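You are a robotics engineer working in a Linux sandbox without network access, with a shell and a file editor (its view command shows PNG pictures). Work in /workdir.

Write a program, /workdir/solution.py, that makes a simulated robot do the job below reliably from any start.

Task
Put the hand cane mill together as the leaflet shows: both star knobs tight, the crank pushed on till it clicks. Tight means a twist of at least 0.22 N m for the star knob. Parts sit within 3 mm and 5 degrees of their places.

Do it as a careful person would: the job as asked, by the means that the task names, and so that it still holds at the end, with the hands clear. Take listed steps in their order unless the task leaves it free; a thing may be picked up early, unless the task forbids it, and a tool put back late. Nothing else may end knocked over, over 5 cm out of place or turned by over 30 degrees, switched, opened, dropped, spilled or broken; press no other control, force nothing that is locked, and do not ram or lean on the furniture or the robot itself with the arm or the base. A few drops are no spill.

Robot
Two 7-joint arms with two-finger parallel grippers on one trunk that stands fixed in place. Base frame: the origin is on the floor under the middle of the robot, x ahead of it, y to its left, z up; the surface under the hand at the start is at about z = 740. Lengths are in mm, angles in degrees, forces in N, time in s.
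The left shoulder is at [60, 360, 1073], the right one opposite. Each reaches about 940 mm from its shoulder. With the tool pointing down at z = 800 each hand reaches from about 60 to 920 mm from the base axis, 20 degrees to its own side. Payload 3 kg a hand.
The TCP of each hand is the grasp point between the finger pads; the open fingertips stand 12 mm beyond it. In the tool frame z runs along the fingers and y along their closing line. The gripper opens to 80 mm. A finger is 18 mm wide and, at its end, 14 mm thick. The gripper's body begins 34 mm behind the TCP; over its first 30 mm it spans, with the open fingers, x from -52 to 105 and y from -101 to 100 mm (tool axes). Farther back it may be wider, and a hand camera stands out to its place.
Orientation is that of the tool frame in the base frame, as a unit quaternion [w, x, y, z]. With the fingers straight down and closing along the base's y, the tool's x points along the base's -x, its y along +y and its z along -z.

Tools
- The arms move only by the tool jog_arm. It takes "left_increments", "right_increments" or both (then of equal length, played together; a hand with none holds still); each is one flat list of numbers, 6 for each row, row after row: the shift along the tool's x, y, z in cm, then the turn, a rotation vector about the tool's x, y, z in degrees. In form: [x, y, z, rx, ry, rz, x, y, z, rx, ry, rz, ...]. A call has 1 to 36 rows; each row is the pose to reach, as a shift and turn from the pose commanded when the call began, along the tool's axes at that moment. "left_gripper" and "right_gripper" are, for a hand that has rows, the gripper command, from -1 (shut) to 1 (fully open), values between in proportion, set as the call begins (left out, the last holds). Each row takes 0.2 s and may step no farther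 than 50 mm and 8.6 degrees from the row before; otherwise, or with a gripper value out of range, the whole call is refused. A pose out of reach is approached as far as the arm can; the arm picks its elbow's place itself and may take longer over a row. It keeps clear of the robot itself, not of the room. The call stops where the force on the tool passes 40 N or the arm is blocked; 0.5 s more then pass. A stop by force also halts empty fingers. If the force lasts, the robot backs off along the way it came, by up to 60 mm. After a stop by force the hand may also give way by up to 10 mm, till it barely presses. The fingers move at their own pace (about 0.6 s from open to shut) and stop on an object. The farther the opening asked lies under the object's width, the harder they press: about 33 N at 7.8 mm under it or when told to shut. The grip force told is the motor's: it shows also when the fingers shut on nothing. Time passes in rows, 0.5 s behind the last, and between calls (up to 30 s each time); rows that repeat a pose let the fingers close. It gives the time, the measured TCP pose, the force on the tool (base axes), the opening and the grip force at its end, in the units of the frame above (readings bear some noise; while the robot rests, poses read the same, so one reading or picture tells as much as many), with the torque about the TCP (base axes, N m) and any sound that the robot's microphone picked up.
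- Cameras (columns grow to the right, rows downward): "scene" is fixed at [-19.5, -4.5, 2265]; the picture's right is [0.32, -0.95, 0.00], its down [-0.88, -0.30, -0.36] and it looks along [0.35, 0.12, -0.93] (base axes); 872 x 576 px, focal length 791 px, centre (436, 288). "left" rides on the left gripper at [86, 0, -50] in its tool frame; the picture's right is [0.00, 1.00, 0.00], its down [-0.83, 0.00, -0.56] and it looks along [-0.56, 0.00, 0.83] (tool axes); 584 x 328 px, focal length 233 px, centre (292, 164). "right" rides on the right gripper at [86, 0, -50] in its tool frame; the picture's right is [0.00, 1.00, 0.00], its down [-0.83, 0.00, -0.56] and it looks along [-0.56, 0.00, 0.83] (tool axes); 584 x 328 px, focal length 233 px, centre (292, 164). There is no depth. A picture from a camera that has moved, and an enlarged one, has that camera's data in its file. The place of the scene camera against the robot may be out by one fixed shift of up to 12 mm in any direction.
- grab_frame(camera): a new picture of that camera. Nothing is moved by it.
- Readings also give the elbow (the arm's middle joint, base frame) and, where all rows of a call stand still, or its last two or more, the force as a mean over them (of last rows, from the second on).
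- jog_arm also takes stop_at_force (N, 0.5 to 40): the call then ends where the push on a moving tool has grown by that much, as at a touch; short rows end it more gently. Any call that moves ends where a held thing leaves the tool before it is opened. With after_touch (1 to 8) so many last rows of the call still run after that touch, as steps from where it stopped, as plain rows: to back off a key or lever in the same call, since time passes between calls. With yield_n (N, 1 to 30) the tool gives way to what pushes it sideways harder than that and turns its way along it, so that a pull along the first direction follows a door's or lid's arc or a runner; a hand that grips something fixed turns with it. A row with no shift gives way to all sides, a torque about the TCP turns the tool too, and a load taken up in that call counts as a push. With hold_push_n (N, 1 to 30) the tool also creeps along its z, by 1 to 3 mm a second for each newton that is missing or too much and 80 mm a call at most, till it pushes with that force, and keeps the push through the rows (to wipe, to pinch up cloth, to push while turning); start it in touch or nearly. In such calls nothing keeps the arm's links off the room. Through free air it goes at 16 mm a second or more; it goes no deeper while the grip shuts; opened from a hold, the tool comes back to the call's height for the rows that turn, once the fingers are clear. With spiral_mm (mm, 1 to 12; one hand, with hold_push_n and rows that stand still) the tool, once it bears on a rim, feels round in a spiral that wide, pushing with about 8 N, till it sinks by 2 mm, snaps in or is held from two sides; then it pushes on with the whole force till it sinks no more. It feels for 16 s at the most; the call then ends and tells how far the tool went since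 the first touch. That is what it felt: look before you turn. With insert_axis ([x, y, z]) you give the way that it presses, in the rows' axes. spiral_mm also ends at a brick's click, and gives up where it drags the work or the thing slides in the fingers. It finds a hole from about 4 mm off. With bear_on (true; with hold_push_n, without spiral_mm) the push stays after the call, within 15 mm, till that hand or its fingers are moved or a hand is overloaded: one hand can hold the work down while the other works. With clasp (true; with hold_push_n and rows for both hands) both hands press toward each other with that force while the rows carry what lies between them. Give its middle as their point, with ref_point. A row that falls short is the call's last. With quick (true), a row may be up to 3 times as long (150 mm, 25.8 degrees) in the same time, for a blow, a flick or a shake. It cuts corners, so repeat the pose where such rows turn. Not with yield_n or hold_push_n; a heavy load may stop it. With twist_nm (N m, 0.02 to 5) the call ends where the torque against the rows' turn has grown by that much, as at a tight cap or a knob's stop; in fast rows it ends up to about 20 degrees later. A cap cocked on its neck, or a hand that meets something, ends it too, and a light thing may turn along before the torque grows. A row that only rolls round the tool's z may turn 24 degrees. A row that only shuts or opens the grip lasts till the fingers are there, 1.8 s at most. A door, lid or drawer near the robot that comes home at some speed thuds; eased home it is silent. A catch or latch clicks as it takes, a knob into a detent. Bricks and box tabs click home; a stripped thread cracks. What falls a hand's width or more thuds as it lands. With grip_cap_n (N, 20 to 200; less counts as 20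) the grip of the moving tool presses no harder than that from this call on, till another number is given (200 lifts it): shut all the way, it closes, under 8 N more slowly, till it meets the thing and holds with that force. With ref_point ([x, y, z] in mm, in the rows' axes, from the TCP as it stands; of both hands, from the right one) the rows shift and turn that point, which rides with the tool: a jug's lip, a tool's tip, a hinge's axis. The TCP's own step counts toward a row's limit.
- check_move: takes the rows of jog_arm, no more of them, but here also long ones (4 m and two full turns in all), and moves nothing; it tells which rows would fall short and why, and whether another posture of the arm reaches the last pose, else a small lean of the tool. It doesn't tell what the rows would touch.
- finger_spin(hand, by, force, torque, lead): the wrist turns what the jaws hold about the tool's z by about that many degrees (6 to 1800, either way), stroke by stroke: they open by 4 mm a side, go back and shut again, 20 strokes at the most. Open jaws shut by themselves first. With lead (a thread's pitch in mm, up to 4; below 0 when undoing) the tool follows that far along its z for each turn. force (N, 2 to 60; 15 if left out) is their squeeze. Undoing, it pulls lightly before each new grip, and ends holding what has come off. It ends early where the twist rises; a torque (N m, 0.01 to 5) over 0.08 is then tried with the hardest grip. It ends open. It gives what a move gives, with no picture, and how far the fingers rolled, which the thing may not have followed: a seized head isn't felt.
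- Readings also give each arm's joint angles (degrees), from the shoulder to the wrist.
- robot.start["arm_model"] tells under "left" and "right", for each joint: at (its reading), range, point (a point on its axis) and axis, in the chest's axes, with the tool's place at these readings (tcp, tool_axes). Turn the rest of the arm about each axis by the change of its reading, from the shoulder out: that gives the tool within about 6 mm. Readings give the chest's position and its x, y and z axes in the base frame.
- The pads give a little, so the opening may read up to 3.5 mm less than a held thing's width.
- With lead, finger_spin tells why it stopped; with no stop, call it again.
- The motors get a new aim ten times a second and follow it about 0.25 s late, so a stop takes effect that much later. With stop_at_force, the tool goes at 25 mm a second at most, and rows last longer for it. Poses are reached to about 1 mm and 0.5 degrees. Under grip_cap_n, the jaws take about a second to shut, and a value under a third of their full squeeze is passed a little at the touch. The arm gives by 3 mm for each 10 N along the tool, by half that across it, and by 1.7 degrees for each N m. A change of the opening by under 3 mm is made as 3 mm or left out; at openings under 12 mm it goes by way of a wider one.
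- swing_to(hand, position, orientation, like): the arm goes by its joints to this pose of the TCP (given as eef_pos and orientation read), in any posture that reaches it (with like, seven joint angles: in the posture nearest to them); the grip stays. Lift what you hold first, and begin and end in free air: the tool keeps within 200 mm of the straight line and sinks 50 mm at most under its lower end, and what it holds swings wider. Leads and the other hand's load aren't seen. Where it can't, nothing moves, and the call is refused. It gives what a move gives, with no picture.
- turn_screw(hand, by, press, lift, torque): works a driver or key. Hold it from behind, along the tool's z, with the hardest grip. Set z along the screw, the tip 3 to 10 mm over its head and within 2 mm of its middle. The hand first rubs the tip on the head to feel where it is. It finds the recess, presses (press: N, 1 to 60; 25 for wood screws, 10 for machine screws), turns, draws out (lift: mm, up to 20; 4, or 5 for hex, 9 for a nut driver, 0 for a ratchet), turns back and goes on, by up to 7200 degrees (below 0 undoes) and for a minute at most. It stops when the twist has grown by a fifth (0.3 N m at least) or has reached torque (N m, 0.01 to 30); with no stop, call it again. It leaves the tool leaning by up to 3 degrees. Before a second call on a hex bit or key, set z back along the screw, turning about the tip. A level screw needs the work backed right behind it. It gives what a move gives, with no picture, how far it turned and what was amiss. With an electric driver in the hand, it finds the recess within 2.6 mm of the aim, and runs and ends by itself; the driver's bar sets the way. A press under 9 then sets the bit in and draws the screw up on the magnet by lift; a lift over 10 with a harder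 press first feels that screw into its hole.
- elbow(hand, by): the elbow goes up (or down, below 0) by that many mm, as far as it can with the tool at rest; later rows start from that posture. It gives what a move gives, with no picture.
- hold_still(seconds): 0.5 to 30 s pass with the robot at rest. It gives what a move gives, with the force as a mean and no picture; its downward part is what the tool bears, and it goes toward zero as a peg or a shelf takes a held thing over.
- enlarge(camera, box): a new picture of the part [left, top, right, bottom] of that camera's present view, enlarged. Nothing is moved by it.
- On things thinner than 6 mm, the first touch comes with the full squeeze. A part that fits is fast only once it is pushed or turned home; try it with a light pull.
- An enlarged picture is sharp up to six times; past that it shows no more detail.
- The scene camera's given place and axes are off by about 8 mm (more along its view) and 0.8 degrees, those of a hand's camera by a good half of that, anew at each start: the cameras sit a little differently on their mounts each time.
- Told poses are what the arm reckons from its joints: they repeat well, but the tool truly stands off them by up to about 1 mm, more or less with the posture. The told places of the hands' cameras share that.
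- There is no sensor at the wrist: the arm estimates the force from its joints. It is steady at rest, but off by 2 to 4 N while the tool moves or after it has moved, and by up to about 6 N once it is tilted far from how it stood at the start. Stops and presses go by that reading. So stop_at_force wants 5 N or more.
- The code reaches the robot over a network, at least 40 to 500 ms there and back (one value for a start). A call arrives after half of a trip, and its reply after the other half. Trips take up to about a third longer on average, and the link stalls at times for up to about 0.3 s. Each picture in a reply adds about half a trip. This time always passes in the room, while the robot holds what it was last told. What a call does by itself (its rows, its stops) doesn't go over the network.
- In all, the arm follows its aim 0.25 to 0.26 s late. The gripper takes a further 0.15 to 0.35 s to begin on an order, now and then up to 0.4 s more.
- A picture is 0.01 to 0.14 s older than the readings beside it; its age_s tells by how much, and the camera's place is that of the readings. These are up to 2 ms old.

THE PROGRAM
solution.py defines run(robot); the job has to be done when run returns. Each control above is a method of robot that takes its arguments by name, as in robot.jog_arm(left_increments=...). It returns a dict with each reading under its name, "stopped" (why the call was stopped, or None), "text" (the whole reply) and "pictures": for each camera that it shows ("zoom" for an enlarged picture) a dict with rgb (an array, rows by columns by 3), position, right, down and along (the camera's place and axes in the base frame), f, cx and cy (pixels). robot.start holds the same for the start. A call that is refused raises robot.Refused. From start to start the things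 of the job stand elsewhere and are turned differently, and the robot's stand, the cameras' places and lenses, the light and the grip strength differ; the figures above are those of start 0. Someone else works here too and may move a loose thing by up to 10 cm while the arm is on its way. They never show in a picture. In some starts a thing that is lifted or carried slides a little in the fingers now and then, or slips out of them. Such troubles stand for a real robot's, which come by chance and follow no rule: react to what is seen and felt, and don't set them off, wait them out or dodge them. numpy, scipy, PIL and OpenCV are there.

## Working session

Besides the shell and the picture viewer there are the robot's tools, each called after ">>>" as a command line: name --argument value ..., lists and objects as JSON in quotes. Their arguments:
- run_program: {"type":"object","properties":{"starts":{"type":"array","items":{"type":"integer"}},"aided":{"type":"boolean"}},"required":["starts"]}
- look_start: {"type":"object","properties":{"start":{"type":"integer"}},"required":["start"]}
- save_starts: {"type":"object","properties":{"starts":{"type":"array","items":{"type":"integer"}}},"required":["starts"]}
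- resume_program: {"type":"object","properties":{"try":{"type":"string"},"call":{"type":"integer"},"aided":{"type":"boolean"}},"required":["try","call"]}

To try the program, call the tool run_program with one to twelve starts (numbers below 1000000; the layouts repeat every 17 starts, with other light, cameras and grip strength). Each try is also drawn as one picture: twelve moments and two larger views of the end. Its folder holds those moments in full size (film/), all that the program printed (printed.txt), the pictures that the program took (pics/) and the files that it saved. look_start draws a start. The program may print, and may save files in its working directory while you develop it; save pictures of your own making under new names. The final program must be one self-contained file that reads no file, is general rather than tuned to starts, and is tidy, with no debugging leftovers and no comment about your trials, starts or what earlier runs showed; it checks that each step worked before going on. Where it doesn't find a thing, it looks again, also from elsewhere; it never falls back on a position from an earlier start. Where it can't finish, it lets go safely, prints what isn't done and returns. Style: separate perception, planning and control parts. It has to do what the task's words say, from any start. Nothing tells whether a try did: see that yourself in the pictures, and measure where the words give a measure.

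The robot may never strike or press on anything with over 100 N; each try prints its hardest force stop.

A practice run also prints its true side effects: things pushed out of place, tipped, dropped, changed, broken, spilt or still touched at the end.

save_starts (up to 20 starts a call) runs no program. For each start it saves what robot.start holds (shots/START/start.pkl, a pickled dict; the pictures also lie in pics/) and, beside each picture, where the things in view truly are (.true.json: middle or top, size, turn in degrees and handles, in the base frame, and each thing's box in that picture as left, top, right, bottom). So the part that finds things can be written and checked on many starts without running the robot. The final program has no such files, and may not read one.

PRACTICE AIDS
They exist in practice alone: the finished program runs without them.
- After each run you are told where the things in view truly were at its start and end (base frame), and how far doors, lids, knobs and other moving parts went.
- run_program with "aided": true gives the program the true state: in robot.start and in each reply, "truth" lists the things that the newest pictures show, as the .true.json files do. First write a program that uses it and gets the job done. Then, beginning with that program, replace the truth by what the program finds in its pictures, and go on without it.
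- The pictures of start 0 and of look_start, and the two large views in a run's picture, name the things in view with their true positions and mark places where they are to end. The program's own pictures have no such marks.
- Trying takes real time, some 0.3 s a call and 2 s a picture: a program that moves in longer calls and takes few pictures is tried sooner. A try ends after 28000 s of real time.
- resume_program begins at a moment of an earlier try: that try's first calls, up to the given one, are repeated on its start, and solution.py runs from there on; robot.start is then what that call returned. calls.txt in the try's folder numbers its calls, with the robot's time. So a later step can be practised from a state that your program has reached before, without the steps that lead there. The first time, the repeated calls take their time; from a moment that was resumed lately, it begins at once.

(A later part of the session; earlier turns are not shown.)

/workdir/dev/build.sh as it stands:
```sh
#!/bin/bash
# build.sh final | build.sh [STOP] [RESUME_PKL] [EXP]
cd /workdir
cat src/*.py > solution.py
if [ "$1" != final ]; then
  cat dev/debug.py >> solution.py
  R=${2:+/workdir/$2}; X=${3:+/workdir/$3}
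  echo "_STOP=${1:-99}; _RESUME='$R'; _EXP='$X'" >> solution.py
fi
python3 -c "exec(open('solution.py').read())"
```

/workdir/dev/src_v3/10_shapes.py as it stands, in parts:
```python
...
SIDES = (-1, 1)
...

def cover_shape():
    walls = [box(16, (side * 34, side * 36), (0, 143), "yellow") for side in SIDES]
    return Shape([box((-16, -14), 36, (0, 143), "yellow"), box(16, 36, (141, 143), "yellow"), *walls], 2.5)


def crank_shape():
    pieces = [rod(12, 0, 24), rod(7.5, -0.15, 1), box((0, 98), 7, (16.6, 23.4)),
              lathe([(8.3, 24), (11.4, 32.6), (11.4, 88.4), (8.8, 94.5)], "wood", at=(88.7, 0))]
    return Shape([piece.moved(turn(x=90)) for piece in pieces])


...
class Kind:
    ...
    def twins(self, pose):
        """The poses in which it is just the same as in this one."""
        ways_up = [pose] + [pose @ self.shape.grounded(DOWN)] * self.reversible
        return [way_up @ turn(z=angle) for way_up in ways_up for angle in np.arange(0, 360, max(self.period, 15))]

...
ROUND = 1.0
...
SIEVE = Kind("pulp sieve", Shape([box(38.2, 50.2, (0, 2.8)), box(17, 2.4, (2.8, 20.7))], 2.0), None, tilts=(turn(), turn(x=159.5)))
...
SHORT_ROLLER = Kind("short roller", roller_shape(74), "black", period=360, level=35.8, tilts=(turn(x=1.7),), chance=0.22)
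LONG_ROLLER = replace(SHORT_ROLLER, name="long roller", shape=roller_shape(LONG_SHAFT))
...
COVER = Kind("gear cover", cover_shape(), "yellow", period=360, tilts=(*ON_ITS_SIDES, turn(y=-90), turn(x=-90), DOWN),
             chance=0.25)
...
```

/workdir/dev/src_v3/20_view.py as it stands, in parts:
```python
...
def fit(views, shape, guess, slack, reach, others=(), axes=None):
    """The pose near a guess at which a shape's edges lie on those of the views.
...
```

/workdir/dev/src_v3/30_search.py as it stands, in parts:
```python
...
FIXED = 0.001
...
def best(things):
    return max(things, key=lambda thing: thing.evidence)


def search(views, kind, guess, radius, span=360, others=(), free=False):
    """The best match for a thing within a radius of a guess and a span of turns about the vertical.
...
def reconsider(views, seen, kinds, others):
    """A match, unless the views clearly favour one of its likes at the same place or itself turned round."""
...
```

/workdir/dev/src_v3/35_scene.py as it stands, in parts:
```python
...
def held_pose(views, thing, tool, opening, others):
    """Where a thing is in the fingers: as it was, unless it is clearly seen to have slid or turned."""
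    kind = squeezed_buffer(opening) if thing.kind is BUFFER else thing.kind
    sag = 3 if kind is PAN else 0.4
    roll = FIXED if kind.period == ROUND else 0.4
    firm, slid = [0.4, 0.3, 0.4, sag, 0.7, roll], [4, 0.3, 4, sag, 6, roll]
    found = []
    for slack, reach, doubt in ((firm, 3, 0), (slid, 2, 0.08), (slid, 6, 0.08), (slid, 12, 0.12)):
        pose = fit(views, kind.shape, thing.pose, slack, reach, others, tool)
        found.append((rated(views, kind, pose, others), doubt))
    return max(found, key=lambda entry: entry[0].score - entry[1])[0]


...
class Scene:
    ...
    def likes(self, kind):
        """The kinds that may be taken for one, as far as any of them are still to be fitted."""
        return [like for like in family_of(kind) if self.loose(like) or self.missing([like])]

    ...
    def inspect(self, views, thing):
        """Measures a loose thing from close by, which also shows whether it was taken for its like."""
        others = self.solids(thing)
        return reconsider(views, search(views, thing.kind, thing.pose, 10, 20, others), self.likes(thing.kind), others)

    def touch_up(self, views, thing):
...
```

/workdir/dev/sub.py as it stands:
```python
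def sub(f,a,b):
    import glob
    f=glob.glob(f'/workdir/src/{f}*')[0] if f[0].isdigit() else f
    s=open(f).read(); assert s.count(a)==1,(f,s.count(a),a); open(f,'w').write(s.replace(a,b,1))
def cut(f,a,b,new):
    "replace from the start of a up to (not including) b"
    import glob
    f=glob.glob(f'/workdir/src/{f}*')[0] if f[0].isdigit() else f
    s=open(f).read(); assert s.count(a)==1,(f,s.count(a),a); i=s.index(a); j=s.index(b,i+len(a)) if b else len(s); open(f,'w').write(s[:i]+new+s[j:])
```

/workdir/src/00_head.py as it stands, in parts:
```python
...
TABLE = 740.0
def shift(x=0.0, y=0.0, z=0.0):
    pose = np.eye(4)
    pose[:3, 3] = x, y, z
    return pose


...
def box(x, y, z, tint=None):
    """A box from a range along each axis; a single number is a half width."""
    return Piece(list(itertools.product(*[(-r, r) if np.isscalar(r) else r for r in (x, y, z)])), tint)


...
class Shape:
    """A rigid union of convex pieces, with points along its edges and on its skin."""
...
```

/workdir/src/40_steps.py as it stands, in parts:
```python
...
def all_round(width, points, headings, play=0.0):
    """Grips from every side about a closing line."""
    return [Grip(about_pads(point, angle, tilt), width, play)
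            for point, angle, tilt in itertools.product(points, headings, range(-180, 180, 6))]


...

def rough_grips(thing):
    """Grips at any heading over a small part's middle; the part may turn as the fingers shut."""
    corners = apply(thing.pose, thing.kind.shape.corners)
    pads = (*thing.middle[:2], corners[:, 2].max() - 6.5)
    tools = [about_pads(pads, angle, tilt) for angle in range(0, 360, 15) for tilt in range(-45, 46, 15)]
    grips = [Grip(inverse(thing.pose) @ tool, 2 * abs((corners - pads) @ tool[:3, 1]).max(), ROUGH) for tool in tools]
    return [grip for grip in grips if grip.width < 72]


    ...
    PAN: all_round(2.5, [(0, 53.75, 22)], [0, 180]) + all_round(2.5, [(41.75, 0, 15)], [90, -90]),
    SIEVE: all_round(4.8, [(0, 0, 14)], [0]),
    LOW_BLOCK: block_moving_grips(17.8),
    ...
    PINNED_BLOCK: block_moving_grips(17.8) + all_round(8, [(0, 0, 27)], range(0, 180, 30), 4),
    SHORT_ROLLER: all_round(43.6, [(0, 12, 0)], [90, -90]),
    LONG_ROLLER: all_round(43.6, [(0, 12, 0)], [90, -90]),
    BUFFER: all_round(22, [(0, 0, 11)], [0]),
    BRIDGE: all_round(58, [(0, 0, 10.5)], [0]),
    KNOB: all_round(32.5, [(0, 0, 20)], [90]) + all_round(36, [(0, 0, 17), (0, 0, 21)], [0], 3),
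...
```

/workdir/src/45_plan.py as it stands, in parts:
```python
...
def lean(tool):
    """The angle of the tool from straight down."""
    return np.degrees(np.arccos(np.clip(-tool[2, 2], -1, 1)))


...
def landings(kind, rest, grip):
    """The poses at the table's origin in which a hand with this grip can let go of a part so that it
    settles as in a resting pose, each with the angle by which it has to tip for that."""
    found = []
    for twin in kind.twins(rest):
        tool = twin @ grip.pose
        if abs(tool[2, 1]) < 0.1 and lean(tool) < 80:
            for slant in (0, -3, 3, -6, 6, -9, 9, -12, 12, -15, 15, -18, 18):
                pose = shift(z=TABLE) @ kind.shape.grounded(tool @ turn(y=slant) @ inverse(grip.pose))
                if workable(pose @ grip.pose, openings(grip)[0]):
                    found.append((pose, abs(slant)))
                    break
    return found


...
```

```bash
cd /workdir && cat > /tmp/e.py <<'EOF'
from sub import *
cut('10','def cover_shape():','def crank_shape():','''def cover_shape():
    walls = [box(15.7, (side * 33.8, side * 35.65), (0, 143), "yellow") for side in SIDES]
    return Shape([box((-15.7, -13.9), 35.65, (0, 143), "yellow"), box(15.7, 35.65, (141, 143), "yellow"), *walls], 2.5)


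''')
cut('35','    roll = FIXED if kind.period == ROUND','        pose = fit(views, kind.shape, thing.pose, slack','''    roll = FIXED if kind.period == ROUND else 0.4
    firm, slid = [0.4, 0.3, 0.4, sag, 0.7, roll], [4, 0.3, 4, sag, 6, 7 * roll]
    clearly, found = 0.03 if kind is COVER else 0.08, []
    for slack, reach, doubt in ((firm, 3, 0), (slid, 2, clearly), (slid, 6, clearly), (slid, 12, clearly + 0.04)):
''')
sub('35','''        return reconsider(views, search(views, thing.kind, thing.pose, 10, 20, others), self.likes(thing.kind), others)
''','''        seen = best(search(views, thing.kind, thing.pose, radius, 2 * radius, others) for radius in (0, 10))
        return reconsider(views, seen, self.likes(thing.kind), others)
''')
cut('45','''    found = []
    for twin in kind.twins(rest):''','                pose = shift(z=TABLE) @ kind','''    found, most = [], 45 if kind is SIEVE else 18
    for twin in kind.twins(rest):
        tool = twin @ grip.pose
        if abs(tool[2, 1]) < 0.1 and lean(tool) < 62 + most:
            for slant in sorted(range(-most, most + 1, 3), key=abs):
''')
sub('40','SIEVE: all_round(4.8, [(0, 0, 14)], [0]),','SIEVE: all_round(4.8, [(0, 0, 14)], [0]) + all_round(76.4, itertools.product([0], (-40, -20, 20, 40), [1.4]), [90]),')
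EOF
dev/py /tmp/e.py; grep -h -B3 "left the tool" runs/02[3-7]*/log.txt | grep -c . ; for f in runs/02[3-7]*/log.txt; do awk '/^PLAN/{p=$2" "$3} /SETBACK.*left the tool/{print p}' $f; done | sort | uniq -c; for s in 3 4 5; do dev/py dev/p2.py $s frame 1 3 8 & dev/py dev/p2.py $s own 1 3 8; wait; done | sort | cut -c1-150
```

```text
88
      4 gear cover
      1 long roller
      1 low bearing
      1 pinned bearing
      2 short roller
bridge 0 s 1 [694 -2] l7 0s
bridge 0 s 1 [700 17] FAIL 0s
bridge 0 s 10 [-148 65] r2 0s
bridge 0 s 10 [726 215] l3 0s
bridge 0 s 6 [786 85] l5 0s
bridge 0 s 7 [-146 122] r2 0s
bridge 0 s 7 [-171 -124] l2 0s
bridge 0 s 8 [742 13] l8 0s
bridge 0 s 9 [-161 179] r2 0s
bridge 0 s 9 [-170 -83] l2 0s
bridge 0 s 9 [147 150] FAIL 0s
bridge 0 s 9 [817 180] FAIL 0s
pulp s 0 s 1 [-111 178] r2 0s
pulp s 0 s 1 [325 503] [pul:l7 w5 t30>30] l2 1s
pulp s 0 s 11 [141 37] [pul:l3 w5 t6>6] l4 1s
pulp s 0 s 11 [531 474] [pul:l10 w5 t48>48] l3 1s
pulp s 0 s 8 [-153 -15] r2 0s
pulp s 0 s 8 [-89 179] l3 0s
pulp s 0 s 8 [605 720] l2 0s
pulp s 0 s 8 [664 628] [pul:l5 w5 t24>24] l2 1s
pulp s 0 s 9 [-159 91] r2 0s
pulp s 0 s 9 [125 -146] r2 0s
pulp s 0 s 9 [370 360] r2 0s
pulp s 0 s 9 [378 370] r3 0s
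pulp s 1 s 0 [28 171] [pul:l9 w76 t9>8] [pul:l9 w76 t57>57] r2 2s
pulp s 1 s 0 [646 662] [pul:l2 w76 t3>3] [pul:l9 w76 t57>57] r2 1s
pulp s 1 s 1 [303 556] [pul:l11 w76 t57>57] l2 0s
pulp s 1 s 11 [-147 111] [pul:r2 w76 t3>3] [pul:r16 w76 t57>57] r2 1s
pulp s 1 s 11 [156 122] [pul:l2 w76 t2>2] [pul:l9 w76 t57>57] r2 1s
pulp s 1 s 2 [631 601] [pul:l2 w76 t2>2] [pul:l9 w76 t57>57] l2 1s
pulp s 1 s 3 [-140 69] [pul:r3 w76 t2>2] [pul:l10 w76 t57>57] l4 1s
pulp s 1 s 4 [421 580] [pul:l3 w76 t3>3] [pul:l9 w76 t57>57] l2 2s
pulp s 1 s 5 [532 493] [pul:l9 w76 t57>57] l3 0s
pulp s 1 s 6 [529 505] [pul:l10 w76 t57>57] r2 1s
pulp s 1 s 7 [-153 -21] [pul:r2 w76 t2>2] [pul:l9 w76 t57>57] r2 1s
pulp s 1 s 9 [-119 88] [pul:l9 w76 t57>57] l2 0s
short  0 s 10 [539 502] l5 0s
short  0 s 11 [572 374] [lon:l2 w44 t0>2] FAIL 1s
short  0 s 11 [611 523] l6 0s
short  0 s 2 [-113 18] l5 0s
short  0 s 2 [618 462] l2 0s
short  0 s 3 [143 39] [sho:l2 w44 t2>2] l4 0s
short  0 s 3 [510 532] l2 0s
short  0 s 5 [-121 164] l3 0s
short  0 s 6 [-127 86] [sho:r38 w64 t45>45] l2 1s
short  0 s 7 [-2 175] [gea:l2 w72 t0>0] [sho:l7 w44 t26>26] l2 1s
short  0 s 7 [566 300] [gea:l2 w72 t0>0] l12 0s
short  0 s 8 [-53 187] l2 0s
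```

```bash
cd /workdir && cat > /tmp/e.py <<'EOF'
from sub import *
sub('40','BRIDGE: all_round(58, [(0, 0, 10.5)], [0]),','BRIDGE: all_round(58, [(0, 0, 10.5)], [0]) + all_round(58, itertools.product((-45, -22, 22, 45), [0], [10.5]), [0], 8),')
sub('40','''    SHORT_ROLLER: all_round(43.6, [(0, 12, 0)], [90, -90]),
    LONG_ROLLER: all_round(43.6, [(0, 12, 0)], [90, -90]),
''','''    SHORT_ROLLER: roller_moving_grips(),
    LONG_ROLLER: roller_moving_grips(),
''')
sub('40','def rough_grips(thing):','''def roller_moving_grips():
    return all_round(43.6, [(0, 12, 0)], [90, -90]) + all_round(43.6, [(0, -14, 0), (0, 34, 0)], [90, -90], 8)


def rough_grips(thing):''')
EOF
dev/py /tmp/e.py; bash dev/build.sh
```

```text
(no output)
```

>>> run_program --starts '[17,18,19,20,21,22,23,24,25]' --aided true

```text
start 17: the program ran to its end; ended at 94 s after 48 calls; force stops 0; side effects: none; picture: runs/030_start17/film.png
truly, at the start (base frame, mm): juice pan middle [355.0, 92.0, 752.0], turned -100.0 degrees; pulp sieve middle [699.0, 691.0, 750.0], turned 119.0 degrees; low bearing block middle [416.0, 286.0, 749.0], turned -148.0 degrees; tall bearing block middle [520.0, 62.0, 764.0], turned -121.0 degrees; pinned bearing block middle [437.0, -145.0, 755.0], turned -140.0 degrees; rubber buffer middle [770.0, -267.0, 748.0], turned 6.0 degrees; low bearing block middle [690.0, -298.0, 749.0], turned 11.0 degrees; tall bearing block middle [511.0, -70.0, 764.0], turned -82.0 degrees; pinned bearing block middle [672.0, 2.0, 755.0], turned -128.0 degrees; rubber buffer middle [711.0, -63.0, 748.0], turned -178.0 degrees; short roller middle [658.0, 440.0, 776.0], turned 11.0 degrees; long roller middle [743.0, 443.0, 776.0], turned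 11.0 degrees; bridge plate middle [709.0, 127.0, 759.0], turned -102.0 degrees; gear cover middle [389.0, 418.0, 811.0], turned 13.0 degrees; star knob middle [542.0, -226.0, 754.0], turned 87.0 degrees; star knob middle [594.0, 35.0, 754.0], turned -92.0 degrees
truly, at the end (base frame, mm): juice pan middle [355.0, 92.0, 752.0], turned -100.0 degrees; pulp sieve middle [699.0, 691.0, 750.0], turned 119.0 degrees; low bearing block middle [416.0, 286.0, 749.0], turned -148.0 degrees; tall bearing block middle [520.0, 62.0, 764.0], turned -121.0 degrees; pinned bearing block middle [437.0, -145.0, 755.0], turned -140.0 degrees; rubber buffer middle [770.0, -267.0, 748.0], turned 6.0 degrees; low bearing block middle [690.0, -298.0, 749.0], turned 11.0 degrees; tall bearing block middle [511.0, -70.0, 764.0], turned -82.0 degrees; pinned bearing block middle [672.0, 2.0, 755.0], turned -128.0 degrees; rubber buffer middle [711.0, -63.0, 748.0], turned -178.0 degrees; short roller middle [658.0, 440.0, 776.0], turned 11.0 degrees; long roller middle [743.0, 443.0, 776.0], turned 11.0 degrees; bridge plate middle [709.0, 127.0, 759.0], turned -102.0 degrees; gear cover middle [389.0, 418.0, 811.0], turned 13.0 degrees; star knob middle [542.0, -226.0, 754.0], turned 87.0 degrees; star knob middle [594.0, 35.0, 754.0], turned -92.0 degrees
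solution.py:649: RuntimeWarning: divide by zero encountered in power
  stiffness, force = np.diag(slack ** -2.0), -offset / slack ** 2
solution.py:649: RuntimeWarning: invalid value encountered in divide
  stiffness, force = np.diag(slack ** -2.0), -offset / slack ** 2
  r = _umath_linalg.det(a, signature=signature)
Not fitted: juice pan, pulp sieve, low bearing block, low bearing block, short roller, tall bearing block, tall bearing block, long roller, pinned bearing block, pinned bearing block, rubber buffer, rubber buffer, bridge plate, star knob, star knob, gear cover, crank.
EXC LinAlgError('SVD did not converge')
filled 0 cpu 12 wall 84 rss 193

start 18: the program ran to its end; ended at 11 s after 7 calls; force stops 0; side effects: none; picture: runs/030_start18/film.png
truly, at the start (base frame, mm): juice pan middle [342.0, 282.0, 752.0], turned 118.0 degrees; pulp sieve middle [375.0, 444.0, 750.0], turned 60.0 degrees; low bearing block middle [634.0, -34.0, 749.0], turned -81.0 degrees; tall bearing block middle [492.0, -130.0, 764.0], turned 108.0 degrees; pinned bearing block middle [411.0, 114.0, 755.0], turned -169.0 degrees; rubber buffer middle [546.0, -139.0, 748.0], turned 92.0 degrees; low bearing block middle [507.0, -20.0, 749.0], turned -120.0 degrees; tall bearing block middle [608.0, -118.0, 764.0], turned -156.0 degrees; pinned bearing block middle [506.0, -353.0, 755.0], turned 80.0 degrees; rubber buffer middle [821.0, -197.0, 748.0], turned -139.0 degrees; short roller middle [532.0, 328.0, 776.0], turned -4.0 degrees; long roller middle [615.0, 309.0, 776.0], turned -4.0 degrees; bridge plate middle [688.0, 80.0, 759.0], turned -88.0 degrees; gear cover middle [722.0, 432.0, 811.0], turned -164.0 degrees; star knob middle [427.0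, -407.0, 754.0], turned -103.0 degrees; star knob middle [701.0, -171.0, 754.0], turned -49.0 degrees
truly, at the end (base frame, mm): low bearing block middle [634.0, -34.0, 749.0], turned -81.0 degrees; tall bearing block middle [492.0, -130.0, 764.0], turned 108.0 degrees; pinned bearing block middle [411.0, 114.0, 755.0], turned -169.0 degrees; rubber buffer middle [546.0, -139.0, 748.0], turned 92.0 degrees; low bearing block middle [507.0, -20.0, 749.0], turned -120.0 degrees; tall bearing block middle [608.0, -118.0, 764.0], turned -156.0 degrees; pinned bearing block middle [506.0, -353.0, 755.0], turned 80.0 degrees; rubber buffer middle [821.0, -197.0, 748.0], turned -139.0 degrees; short roller middle [532.0, 328.0, 776.0], turned -4.0 degrees; long roller middle [615.0, 309.0, 776.0], turned -4.0 degrees; bridge plate middle [688.0, 80.0, 759.0], turned -88.0 degrees; gear cover middle [722.0, 432.0, 811.0], turned -164.0 degrees; star knob middle [427.0, -407.0, 754.0], turned -103.0 degrees; star knob middle [701.0, -171.0, 754.0], turned -49.0 degrees; crank middle [668.0, -307.0, 753.0], turned -1.0 degrees
Stopped: the mill's frame is not to be seen.
Not fitted: juice pan, pulp sieve, low bearing block, low bearing block, short roller, tall bearing block, tall bearing block, long roller, pinned bearing block, pinned bearing block, rubber buffer, rubber buffer, bridge plate, star knob, star knob, gear cover, crank.
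filled 0 cpu 1 wall 8 rss 137

start 19: the program ran to its end; ended at 99 s after 59 calls; force stops 0; side effects: none; picture: runs/030_start19/film.png
truly, at the start (base frame, mm): juice pan middle [449.0, 291.0, 752.0], turned -43.0 degrees; pulp sieve middle [651.0, 596.0, 750.0], turned -52.0 degrees; low bearing block middle [603.0, -355.0, 749.0], turned 16.0 degrees; tall bearing block middle [651.0, -267.0, 764.0], turned 83.0 degrees; pinned bearing block middle [822.0, -10.0, 755.0], turned -27.0 degrees; rubber buffer middle [659.0, -16.0, 748.0], turned -142.0 degrees; low bearing block middle [650.0, 30.0, 749.0], turned -103.0 degrees; tall bearing block middle [898.0, -185.0, 764.0], turned 166.0 degrees; pinned bearing block middle [498.0, -24.0, 755.0], turned -165.0 degrees; rubber buffer middle [730.0, -140.0, 748.0], turned 179.0 degrees; short roller middle [726.0, 360.0, 776.0], turned 4.0 degrees; long roller middle [811.0, 354.0, 776.0], turned 4.0 degrees; bridge plate middle [796.0, 120.0, 759.0], turned -70.0 degrees; gear cover middle [861.0, 562.0, 811.0], turned -56.0 degrees; star knob middle [690.0, -78.0, 754.0], turned -124.0 degrees; star knob middle [385.0, -149.0, 754.0], turned 118.0 degrees
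truly, at the end (base frame, mm): juice pan middle [449.0, 291.0, 752.0], turned -43.0 degrees; pulp sieve middle [651.0, 596.0, 750.0], turned -52.0 degrees; low bearing block middle [603.0, -355.0, 749.0], turned 16.0 degrees; tall bearing block middle [651.0, -267.0, 764.0], turned 83.0 degrees; pinned bearing block middle [822.0, -10.0, 755.0], turned -27.0 degrees; rubber buffer middle [659.0, -16.0, 748.0], turned -142.0 degrees; low bearing block middle [650.0, 30.0, 749.0], turned -103.0 degrees; tall bearing block middle [898.0, -185.0, 764.0], turned 166.0 degrees; pinned bearing block middle [498.0, -24.0, 755.0], turned -165.0 degrees; rubber buffer middle [730.0, -140.0, 748.0], turned 179.0 degrees; short roller middle [726.0, 360.0, 776.0], turned 4.0 degrees; long roller middle [811.0, 354.0, 776.0], turned 4.0 degrees; bridge plate middle [796.0, 120.0, 759.0], turned -70.0 degrees; gear cover middle [861.0, 562.0, 811.0], turned -56.0 degrees; star knob middle [690.0, -78.0, 754.0], turned -124.0 degrees; star knob middle [385.0, -149.0, 754.0], turned 118.0 degrees
solution.py:649: RuntimeWarning: divide by zero encountered in power
  stiffness, force = np.diag(slack ** -2.0), -offset / slack ** 2
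solution.py:649: RuntimeWarning: invalid value encountered in divide
  stiffness, force = np.diag(slack ** -2.0), -offset / slack ** 2
  r = _umath_linalg.det(a, signature=signature)
Not fitted: juice pan, pulp sieve, low bearing block, low bearing block, short roller, tall bearing block, tall bearing block, long roller, pinned bearing block, pinned bearing block, rubber buffer, rubber buffer, bridge plate, star knob, star knob, gear cover, crank.
EXC LinAlgError('SVD did not converge')
filled 0 cpu 21 wall 98 rss 192

start 20: the program ran to its end; ended at 81 s after 49 calls; force stops 0; side effects: none; picture: runs/030_start20/film.png
truly, at the start (base frame, mm): juice pan middle [408.0, 289.0, 752.0], turned 3.0 degrees; pulp sieve middle [606.0, 702.0, 750.0], turned -82.0 degrees; low bearing block middle [453.0, -258.0, 749.0], turned 125.0 degrees; tall bearing block middle [732.0, -252.0, 764.0], turned 23.0 degrees; pinned bearing block middle [561.0, 38.0, 755.0], turned -115.0 degrees; rubber buffer middle [581.0, -163.0, 748.0], turned 174.0 degrees; low bearing block middle [351.0, 24.0, 749.0], turned -108.0 degrees; tall bearing block middle [520.0, -68.0, 764.0], turned -108.0 degrees; pinned bearing block middle [458.0, 160.0, 755.0], turned 131.0 degrees; rubber buffer middle [802.0, 2.0, 748.0], turned -73.0 degrees; short roller middle [611.0, 478.0, 776.0], turned -28.0 degrees; long roller middle [679.0, 428.0, 776.0], turned -28.0 degrees; bridge plate middle [703.0, 83.0, 759.0], turned -75.0 degrees; gear cover middle [833.0, 609.0, 811.0], turned 28.0 degrees; star knob middle [622.0, 98.0, 754.0], turned -5.0 degrees; star knob middle [424.0, -144.0, 754.0], turned 83.0 degrees
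truly, at the end (base frame, mm): juice pan middle [408.0, 289.0, 752.0], turned 3.0 degrees; pulp sieve middle [606.0, 702.0, 750.0], turned -82.0 degrees; low bearing block middle [453.0, -258.0, 749.0], turned 125.0 degrees; tall bearing block middle [732.0, -252.0, 764.0], turned 23.0 degrees; pinned bearing block middle [561.0, 38.0, 755.0], turned -115.0 degrees; rubber buffer middle [581.0, -163.0, 748.0], turned 174.0 degrees; low bearing block middle [351.0, 24.0, 749.0], turned -108.0 degrees; tall bearing block middle [520.0, -68.0, 764.0], turned -108.0 degrees; pinned bearing block middle [458.0, 160.0, 755.0], turned 131.0 degrees; rubber buffer middle [802.0, 2.0, 748.0], turned -73.0 degrees; short roller middle [611.0, 478.0, 776.0], turned -28.0 degrees; long roller middle [679.0, 428.0, 776.0], turned -28.0 degrees; bridge plate middle [703.0, 83.0, 759.0], turned -75.0 degrees; gear cover middle [833.0, 609.0, 811.0], turned 28.0 degrees; star knob middle [622.0, 98.0, 754.0], turned -5.0 degrees; star knob middle [424.0, -144.0, 754.0], turned 83.0 degrees
solution.py:649: RuntimeWarning: divide by zero encountered in power
  stiffness, force = np.diag(slack ** -2.0), -offset / slack ** 2
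solution.py:649: RuntimeWarning: invalid value encountered in divide
  stiffness, force = np.diag(slack ** -2.0), -offset / slack ** 2
  r = _umath_linalg.det(a, signature=signature)
Not fitted: juice pan, pulp sieve, low bearing block, low bearing block, short roller, tall bearing block, tall bearing block, long roller, pinned bearing block, pinned bearing block, rubber buffer, rubber buffer, bridge plate, star knob, star knob, gear cover, crank.
EXC LinAlgError('SVD did not converge')
filled 0 cpu 12 wall 79 rss 193

start 21: the program ran to its end; ended at 80 s after 50 calls; force stops 0; side effects: none; picture: runs/030_start21/film.png
truly, at the start (base frame, mm): juice pan middle [398.0, 294.0, 752.0], turned -125.0 degrees; pulp sieve middle [399.0, 507.0, 750.0], turned -83.0 degrees; low bearing block middle [710.0, 1.0, 749.0], turned 170.0 degrees; tall bearing block middle [592.0, -77.0, 764.0], turned -3.0 degrees; pinned bearing block middle [300.0, 170.0, 755.0], turned 109.0 degrees; rubber buffer middle [505.0, 43.0, 748.0], turned -41.0 degrees; low bearing block middle [429.0, 181.0, 749.0], turned -27.0 degrees; tall bearing block middle [577.0, 44.0, 764.0], turned 86.0 degrees; pinned bearing block middle [597.0, -10.0, 755.0], turned 147.0 degrees; rubber buffer middle [789.0, -161.0, 748.0], turned 115.0 degrees; short roller middle [654.0, 399.0, 776.0], turned -1.0 degrees; long roller middle [737.0, 384.0, 776.0], turned -1.0 degrees; bridge plate middle [682.0, 184.0, 759.0], turned -76.0 degrees; gear cover middle [684.0, 585.0, 811.0], turned -40.0 degrees; star knob middle [488.0, -35.0, 754.0], turned 118.0 degrees; star knob middle [480.0, -192.0, 754.0], turned -105.0 degrees
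truly, at the end (base frame, mm): juice pan middle [398.0, 294.0, 752.0], turned -125.0 degrees; pulp sieve middle [399.0, 507.0, 750.0], turned -83.0 degrees; low bearing block middle [710.0, 1.0, 749.0], turned 170.0 degrees; tall bearing block middle [592.0, -77.0, 764.0], turned -3.0 degrees; pinned bearing block middle [300.0, 170.0, 755.0], turned 109.0 degrees; rubber buffer middle [505.0, 43.0, 748.0], turned -41.0 degrees; low bearing block middle [429.0, 181.0, 749.0], turned -27.0 degrees; tall bearing block middle [577.0, 44.0, 764.0], turned 86.0 degrees; pinned bearing block middle [597.0, -10.0, 755.0], turned 147.0 degrees; rubber buffer middle [789.0, -161.0, 748.0], turned 115.0 degrees; short roller middle [654.0, 399.0, 776.0], turned -1.0 degrees; long roller middle [737.0, 384.0, 776.0], turned -1.0 degrees; bridge plate middle [682.0, 184.0, 759.0], turned -76.0 degrees; gear cover middle [684.0, 585.0, 811.0], turned -40.0 degrees; star knob middle [488.0, -35.0, 754.0], turned 118.0 degrees; star knob middle [480.0, -192.0, 754.0], turned -105.0 degrees
solution.py:649: RuntimeWarning: divide by zero encountered in power
  stiffness, force = np.diag(slack ** -2.0), -offset / slack ** 2
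solution.py:649: RuntimeWarning: invalid value encountered in divide
  stiffness, force = np.diag(slack ** -2.0), -offset / slack ** 2
  r = _umath_linalg.det(a, signature=signature)
Not fitted: juice pan, pulp sieve, low bearing block, low bearing block, short roller, tall bearing block, tall bearing block, long roller, pinned bearing block, pinned bearing block, rubber buffer, rubber buffer, bridge plate, star knob, star knob, gear cover, crank.
EXC LinAlgError('SVD did not converge')
filled 0 cpu 13 wall 80 rss 193

start 22: the program ran to its end; ended at 84 s after 49 calls; force stops 0; side effects: none; picture: runs/030_start22/film.png
truly, at the start (base frame, mm): juice pan middle [407.0, 314.0, 752.0], turned 125.0 degrees; pulp sieve middle [537.0, 515.0, 750.0], turned 32.0 degrees; low bearing block middle [528.0, -3.0, 749.0], turned -8.0 degrees; tall bearing block middle [675.0, -38.0, 764.0], turned 178.0 degrees; pinned bearing block middle [710.0, 65.0, 755.0], turned 165.0 degrees; rubber buffer middle [631.0, 29.0, 748.0], turned 145.0 degrees; low bearing block middle [604.0, -65.0, 749.0], turned 88.0 degrees; tall bearing block middle [867.0, -307.0, 764.0], turned 164.0 degrees; pinned bearing block middle [452.0, 177.0, 755.0], turned 9.0 degrees; rubber buffer middle [456.0, -191.0, 748.0], turned -116.0 degrees; short roller middle [694.0, 396.0, 776.0], turned 21.0 degrees; long roller middle [777.0, 413.0, 776.0], turned 21.0 degrees; bridge plate middle [794.0, 143.0, 759.0], turned -73.0 degrees; gear cover middle [721.0, 572.0, 811.0], turned -115.0 degrees; star knob middle [844.0, -8.0, 754.0], turned 26.0 degrees; star knob middle [480.0, -253.0, 754.0], turned -118.0 degrees
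truly, at the end (base frame, mm): juice pan middle [407.0, 314.0, 752.0], turned 125.0 degrees; pulp sieve middle [537.0, 515.0, 750.0], turned 32.0 degrees; low bearing block middle [528.0, -3.0, 749.0], turned -8.0 degrees; tall bearing block middle [675.0, -38.0, 764.0], turned 178.0 degrees; pinned bearing block middle [710.0, 65.0, 755.0], turned 165.0 degrees; rubber buffer middle [631.0, 29.0, 748.0], turned 145.0 degrees; low bearing block middle [604.0, -65.0, 749.0], turned 88.0 degrees; tall bearing block middle [867.0, -307.0, 764.0], turned 164.0 degrees; pinned bearing block middle [452.0, 177.0, 755.0], turned 9.0 degrees; rubber buffer middle [456.0, -191.0, 748.0], turned -116.0 degrees; short roller middle [694.0, 396.0, 776.0], turned 21.0 degrees; long roller middle [777.0, 413.0, 776.0], turned 21.0 degrees; bridge plate middle [794.0, 143.0, 759.0], turned -73.0 degrees; gear cover middle [721.0, 572.0, 811.0], turned -115.0 degrees; star knob middle [844.0, -8.0, 754.0], turned 26.0 degrees; star knob middle [480.0, -253.0, 754.0], turned -118.0 degrees
solution.py:649: RuntimeWarning: divide by zero encountered in power
  stiffness, force = np.diag(slack ** -2.0), -offset / slack ** 2
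solution.py:649: RuntimeWarning: invalid value encountered in divide
  stiffness, force = np.diag(slack ** -2.0), -offset / slack ** 2
  r = _umath_linalg.det(a, signature=signature)
Not fitted: juice pan, pulp sieve, low bearing block, low bearing block, short roller, tall bearing block, tall bearing block, long roller, pinned bearing block, pinned bearing block, rubber buffer, rubber buffer, bridge plate, star knob, star knob, gear cover, crank.
EXC LinAlgError('SVD did not converge')
filled 0 cpu 13 wall 79 rss 195

start 23: the program ran to its end; ended at 11 s after 7 calls; force stops 0; side effects: none; picture: runs/030_start23/film.png
truly, at the start (base frame, mm): juice pan middle [428.0, 331.0, 752.0], turned -37.0 degrees; pulp sieve middle [447.0, 506.0, 750.0], turned 90.0 degrees; low bearing block middle [827.0, -97.0, 749.0], turned 106.0 degrees; tall bearing block middle [427.0, -37.0, 764.0], turned -62.0 degrees; pinned bearing block middle [768.0, 117.0, 755.0], turned -87.0 degrees; rubber buffer middle [556.0, -152.0, 748.0], turned -41.0 degrees; low bearing block middle [570.0, -97.0, 749.0], turned 168.0 degrees; tall bearing block middle [630.0, -334.0, 764.0], turned -154.0 degrees; pinned bearing block middle [437.0, -228.0, 755.0], turned 79.0 degrees; rubber buffer middle [565.0, -383.0, 748.0], turned -62.0 degrees; short roller middle [661.0, 290.0, 776.0], turned -9.0 degrees; long roller middle [741.0, 263.0, 776.0], turned -9.0 degrees; bridge plate middle [758.0, 4.0, 759.0], turned -85.0 degrees; gear cover middle [717.0, 554.0, 811.0], turned 118.0 degrees; star knob middle [692.0, -75.0, 754.0], turned -152.0 degrees; star knob middle [674.0, -186.0, 754.0], turned 6.0 degrees
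truly, at the end (base frame, mm): juice pan middle [428.0, 331.0, 752.0], turned -37.0 degrees; pulp sieve middle [447.0, 506.0, 750.0], turned 90.0 degrees; low bearing block middle [827.0, -97.0, 749.0], turned 106.0 degrees; tall bearing block middle [427.0, -37.0, 764.0], turned -62.0 degrees; pinned bearing block middle [768.0, 117.0, 755.0], turned -87.0 degrees; rubber buffer middle [556.0, -152.0, 748.0], turned -41.0 degrees; low bearing block middle [570.0, -97.0, 749.0], turned 168.0 degrees; tall bearing block middle [630.0, -334.0, 764.0], turned -154.0 degrees; pinned bearing block middle [437.0, -228.0, 755.0], turned 79.0 degrees; rubber buffer middle [565.0, -383.0, 748.0], turned -62.0 degrees; short roller middle [661.0, 290.0, 776.0], turned -9.0 degrees; long roller middle [741.0, 263.0, 776.0], turned -9.0 degrees; bridge plate middle [758.0, 4.0, 759.0], turned -85.0 degrees; gear cover middle [717.0, 554.0, 811.0], turned 118.0 degrees; star knob middle [692.0, -75.0, 754.0], turned -152.0 degrees; star knob middle [674.0, -186.0, 754.0], turned 6.0 degrees
Stopped: the mill's frame is not to be seen.
Not fitted: juice pan, pulp sieve, low bearing block, low bearing block, short roller, tall bearing block, tall bearing block, long roller, pinned bearing block, pinned bearing block, rubber buffer, rubber buffer, bridge plate, star knob, star knob, gear cover, crank.
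filled 0 cpu 1 wall 9 rss 137

start 24: the program ran to its end; ended at 115 s after 85 calls; force stops 0; side effects: none; picture: runs/030_start24/film.png
truly, at the start (base frame, mm): juice pan middle [439.0, 226.0, 752.0], turned 17.0 degrees; pulp sieve middle [685.0, 520.0, 750.0], turned -71.0 degrees; low bearing block middle [505.0, -106.0, 749.0], turned 118.0 degrees; tall bearing block middle [634.0, -236.0, 764.0], turned 61.0 degrees; pinned bearing block middle [535.0, -452.0, 755.0], turned -138.0 degrees; rubber buffer middle [803.0, -204.0, 748.0], turned 17.0 degrees; low bearing block middle [773.0, -128.0, 749.0], turned -68.0 degrees; tall bearing block middle [625.0, -120.0, 764.0], turned -142.0 degrees; pinned bearing block middle [800.0, 49.0, 755.0], turned 168.0 degrees; rubber buffer middle [498.0, -183.0, 748.0], turned -122.0 degrees; short roller middle [639.0, 290.0, 776.0], turned 6.0 degrees; long roller middle [724.0, 285.0, 776.0], turned 6.0 degrees; bridge plate middle [739.0, -3.0, 759.0], turned -88.0 degrees; gear cover middle [697.0, 119.0, 811.0], turned -14.0 degrees; star knob middle [664.0, -53.0, 754.0], turned -121.0 degrees; star knob middle [487.0, -307.0, 754.0], turned 146.0 degrees
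truly, at the end (base frame, mm): juice pan middle [439.0, 226.0, 752.0], turned 17.0 degrees; pulp sieve middle [685.0, 520.0, 750.0], turned -71.0 degrees; low bearing block middle [505.0, -106.0, 749.0], turned 118.0 degrees; tall bearing block middle [634.0, -236.0, 764.0], turned 61.0 degrees; pinned bearing block middle [535.0, -452.0, 755.0], turned -138.0 degrees; rubber buffer middle [803.0, -204.0, 748.0], turned 17.0 degrees; low bearing block middle [773.0, -128.0, 749.0], turned -68.0 degrees; tall bearing block middle [625.0, -120.0, 764.0], turned -142.0 degrees; pinned bearing block middle [800.0, 49.0, 755.0], turned 168.0 degrees; rubber buffer middle [498.0, -183.0, 748.0], turned -122.0 degrees; short roller middle [639.0, 290.0, 776.0], turned 6.0 degrees; long roller middle [724.0, 285.0, 776.0], turned 6.0 degrees; bridge plate middle [739.0, -3.0, 759.0], turned -88.0 degrees; gear cover middle [697.0, 119.0, 811.0], turned -14.0 degrees; star knob middle [664.0, -53.0, 754.0], turned -121.0 degrees; star knob middle [487.0, -307.0, 754.0], turned 146.0 degrees
solution.py:649: RuntimeWarning: divide by zero encountered in power
  stiffness, force = np.diag(slack ** -2.0), -offset / slack ** 2
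solution.py:649: RuntimeWarning: invalid value encountered in divide
  stiffness, force = np.diag(slack ** -2.0), -offset / slack ** 2
  r = _umath_linalg.det(a, signature=signature)
Not fitted: juice pan, pulp sieve, low bearing block, low bearing block, short roller, tall bearing block, tall bearing block, long roller, pinned bearing block, pinned bearing block, rubber buffer, rubber buffer, bridge plate, star knob, star knob, gear cover, crank.
EXC LinAlgError('SVD did not converge')
filled 0 cpu 36 wall 130 rss 194

start 25: the program ran to its end; ended at 83 s after 56 calls; force stops 0; side effects: none; picture: runs/030_start25/film.png
truly, at the start (base frame, mm): juice pan middle [526.0, 415.0, 752.0], turned 153.0 degrees; pulp sieve middle [606.0, 627.0, 750.0], turned -25.0 degrees; low bearing block middle [618.0, -42.0, 749.0], turned -173.0 degrees; tall bearing block middle [752.0, 224.0, 764.0], turned 156.0 degrees; pinned bearing block middle [503.0, 51.0, 755.0], turned -136.0 degrees; rubber buffer middle [596.0, -122.0, 748.0], turned -9.0 degrees; low bearing block middle [648.0, 38.0, 749.0], turned 19.0 degrees; tall bearing block middle [391.0, -95.0, 764.0], turned 46.0 degrees; pinned bearing block middle [435.0, 277.0, 755.0], turned -105.0 degrees; rubber buffer middle [342.0, 7.0, 748.0], turned -42.0 degrees; short roller middle [651.0, 454.0, 776.0], turned 6.0 degrees; long roller middle [736.0, 450.0, 776.0], turned 6.0 degrees; bridge plate middle [759.0, 112.0, 759.0], turned -101.0 degrees; gear cover middle [791.0, 638.0, 811.0], turned 158.0 degrees; star knob middle [564.0, 88.0, 754.0], turned 168.0 degrees; star knob middle [703.0, -61.0, 754.0], turned 99.0 degrees
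truly, at the end (base frame, mm): juice pan middle [526.0, 415.0, 752.0], turned 153.0 degrees; pulp sieve middle [606.0, 627.0, 750.0], turned -25.0 degrees; low bearing block middle [618.0, -42.0, 749.0], turned -173.0 degrees; tall bearing block middle [752.0, 224.0, 764.0], turned 156.0 degrees; pinned bearing block middle [503.0, 51.0, 755.0], turned -136.0 degrees; rubber buffer middle [596.0, -122.0, 748.0], turned -9.0 degrees; low bearing block middle [648.0, 38.0, 749.0], turned 19.0 degrees; tall bearing block middle [391.0, -95.0, 764.0], turned 46.0 degrees; pinned bearing block middle [435.0, 277.0, 755.0], turned -105.0 degrees; rubber buffer middle [342.0, 7.0, 748.0], turned -42.0 degrees; short roller middle [651.0, 454.0, 776.0], turned 6.0 degrees; long roller middle [736.0, 450.0, 776.0], turned 6.0 degrees; bridge plate middle [759.0, 112.0, 759.0], turned -101.0 degrees; gear cover middle [791.0, 638.0, 811.0], turned 158.0 degrees; star knob middle [564.0, 88.0, 754.0], turned 168.0 degrees; star knob middle [703.0, -61.0, 754.0], turned 99.0 degrees
solution.py:649: RuntimeWarning: divide by zero encountered in power
  stiffness, force = np.diag(slack ** -2.0), -offset / slack ** 2
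solution.py:649: RuntimeWarning: invalid value encountered in divide
  stiffness, force = np.diag(slack ** -2.0), -offset / slack ** 2
  r = _umath_linalg.det(a, signature=signature)
Not fitted: juice pan, pulp sieve, low bearing block, low bearing block, short roller, tall bearing block, tall bearing block, long roller, pinned bearing block, pinned bearing block, rubber buffer, rubber buffer, bridge plate, star knob, star knob, gear cover, crank.
EXC LinAlgError('SVD did not converge')
filled 0 cpu 14 wall 79 rss 194
```

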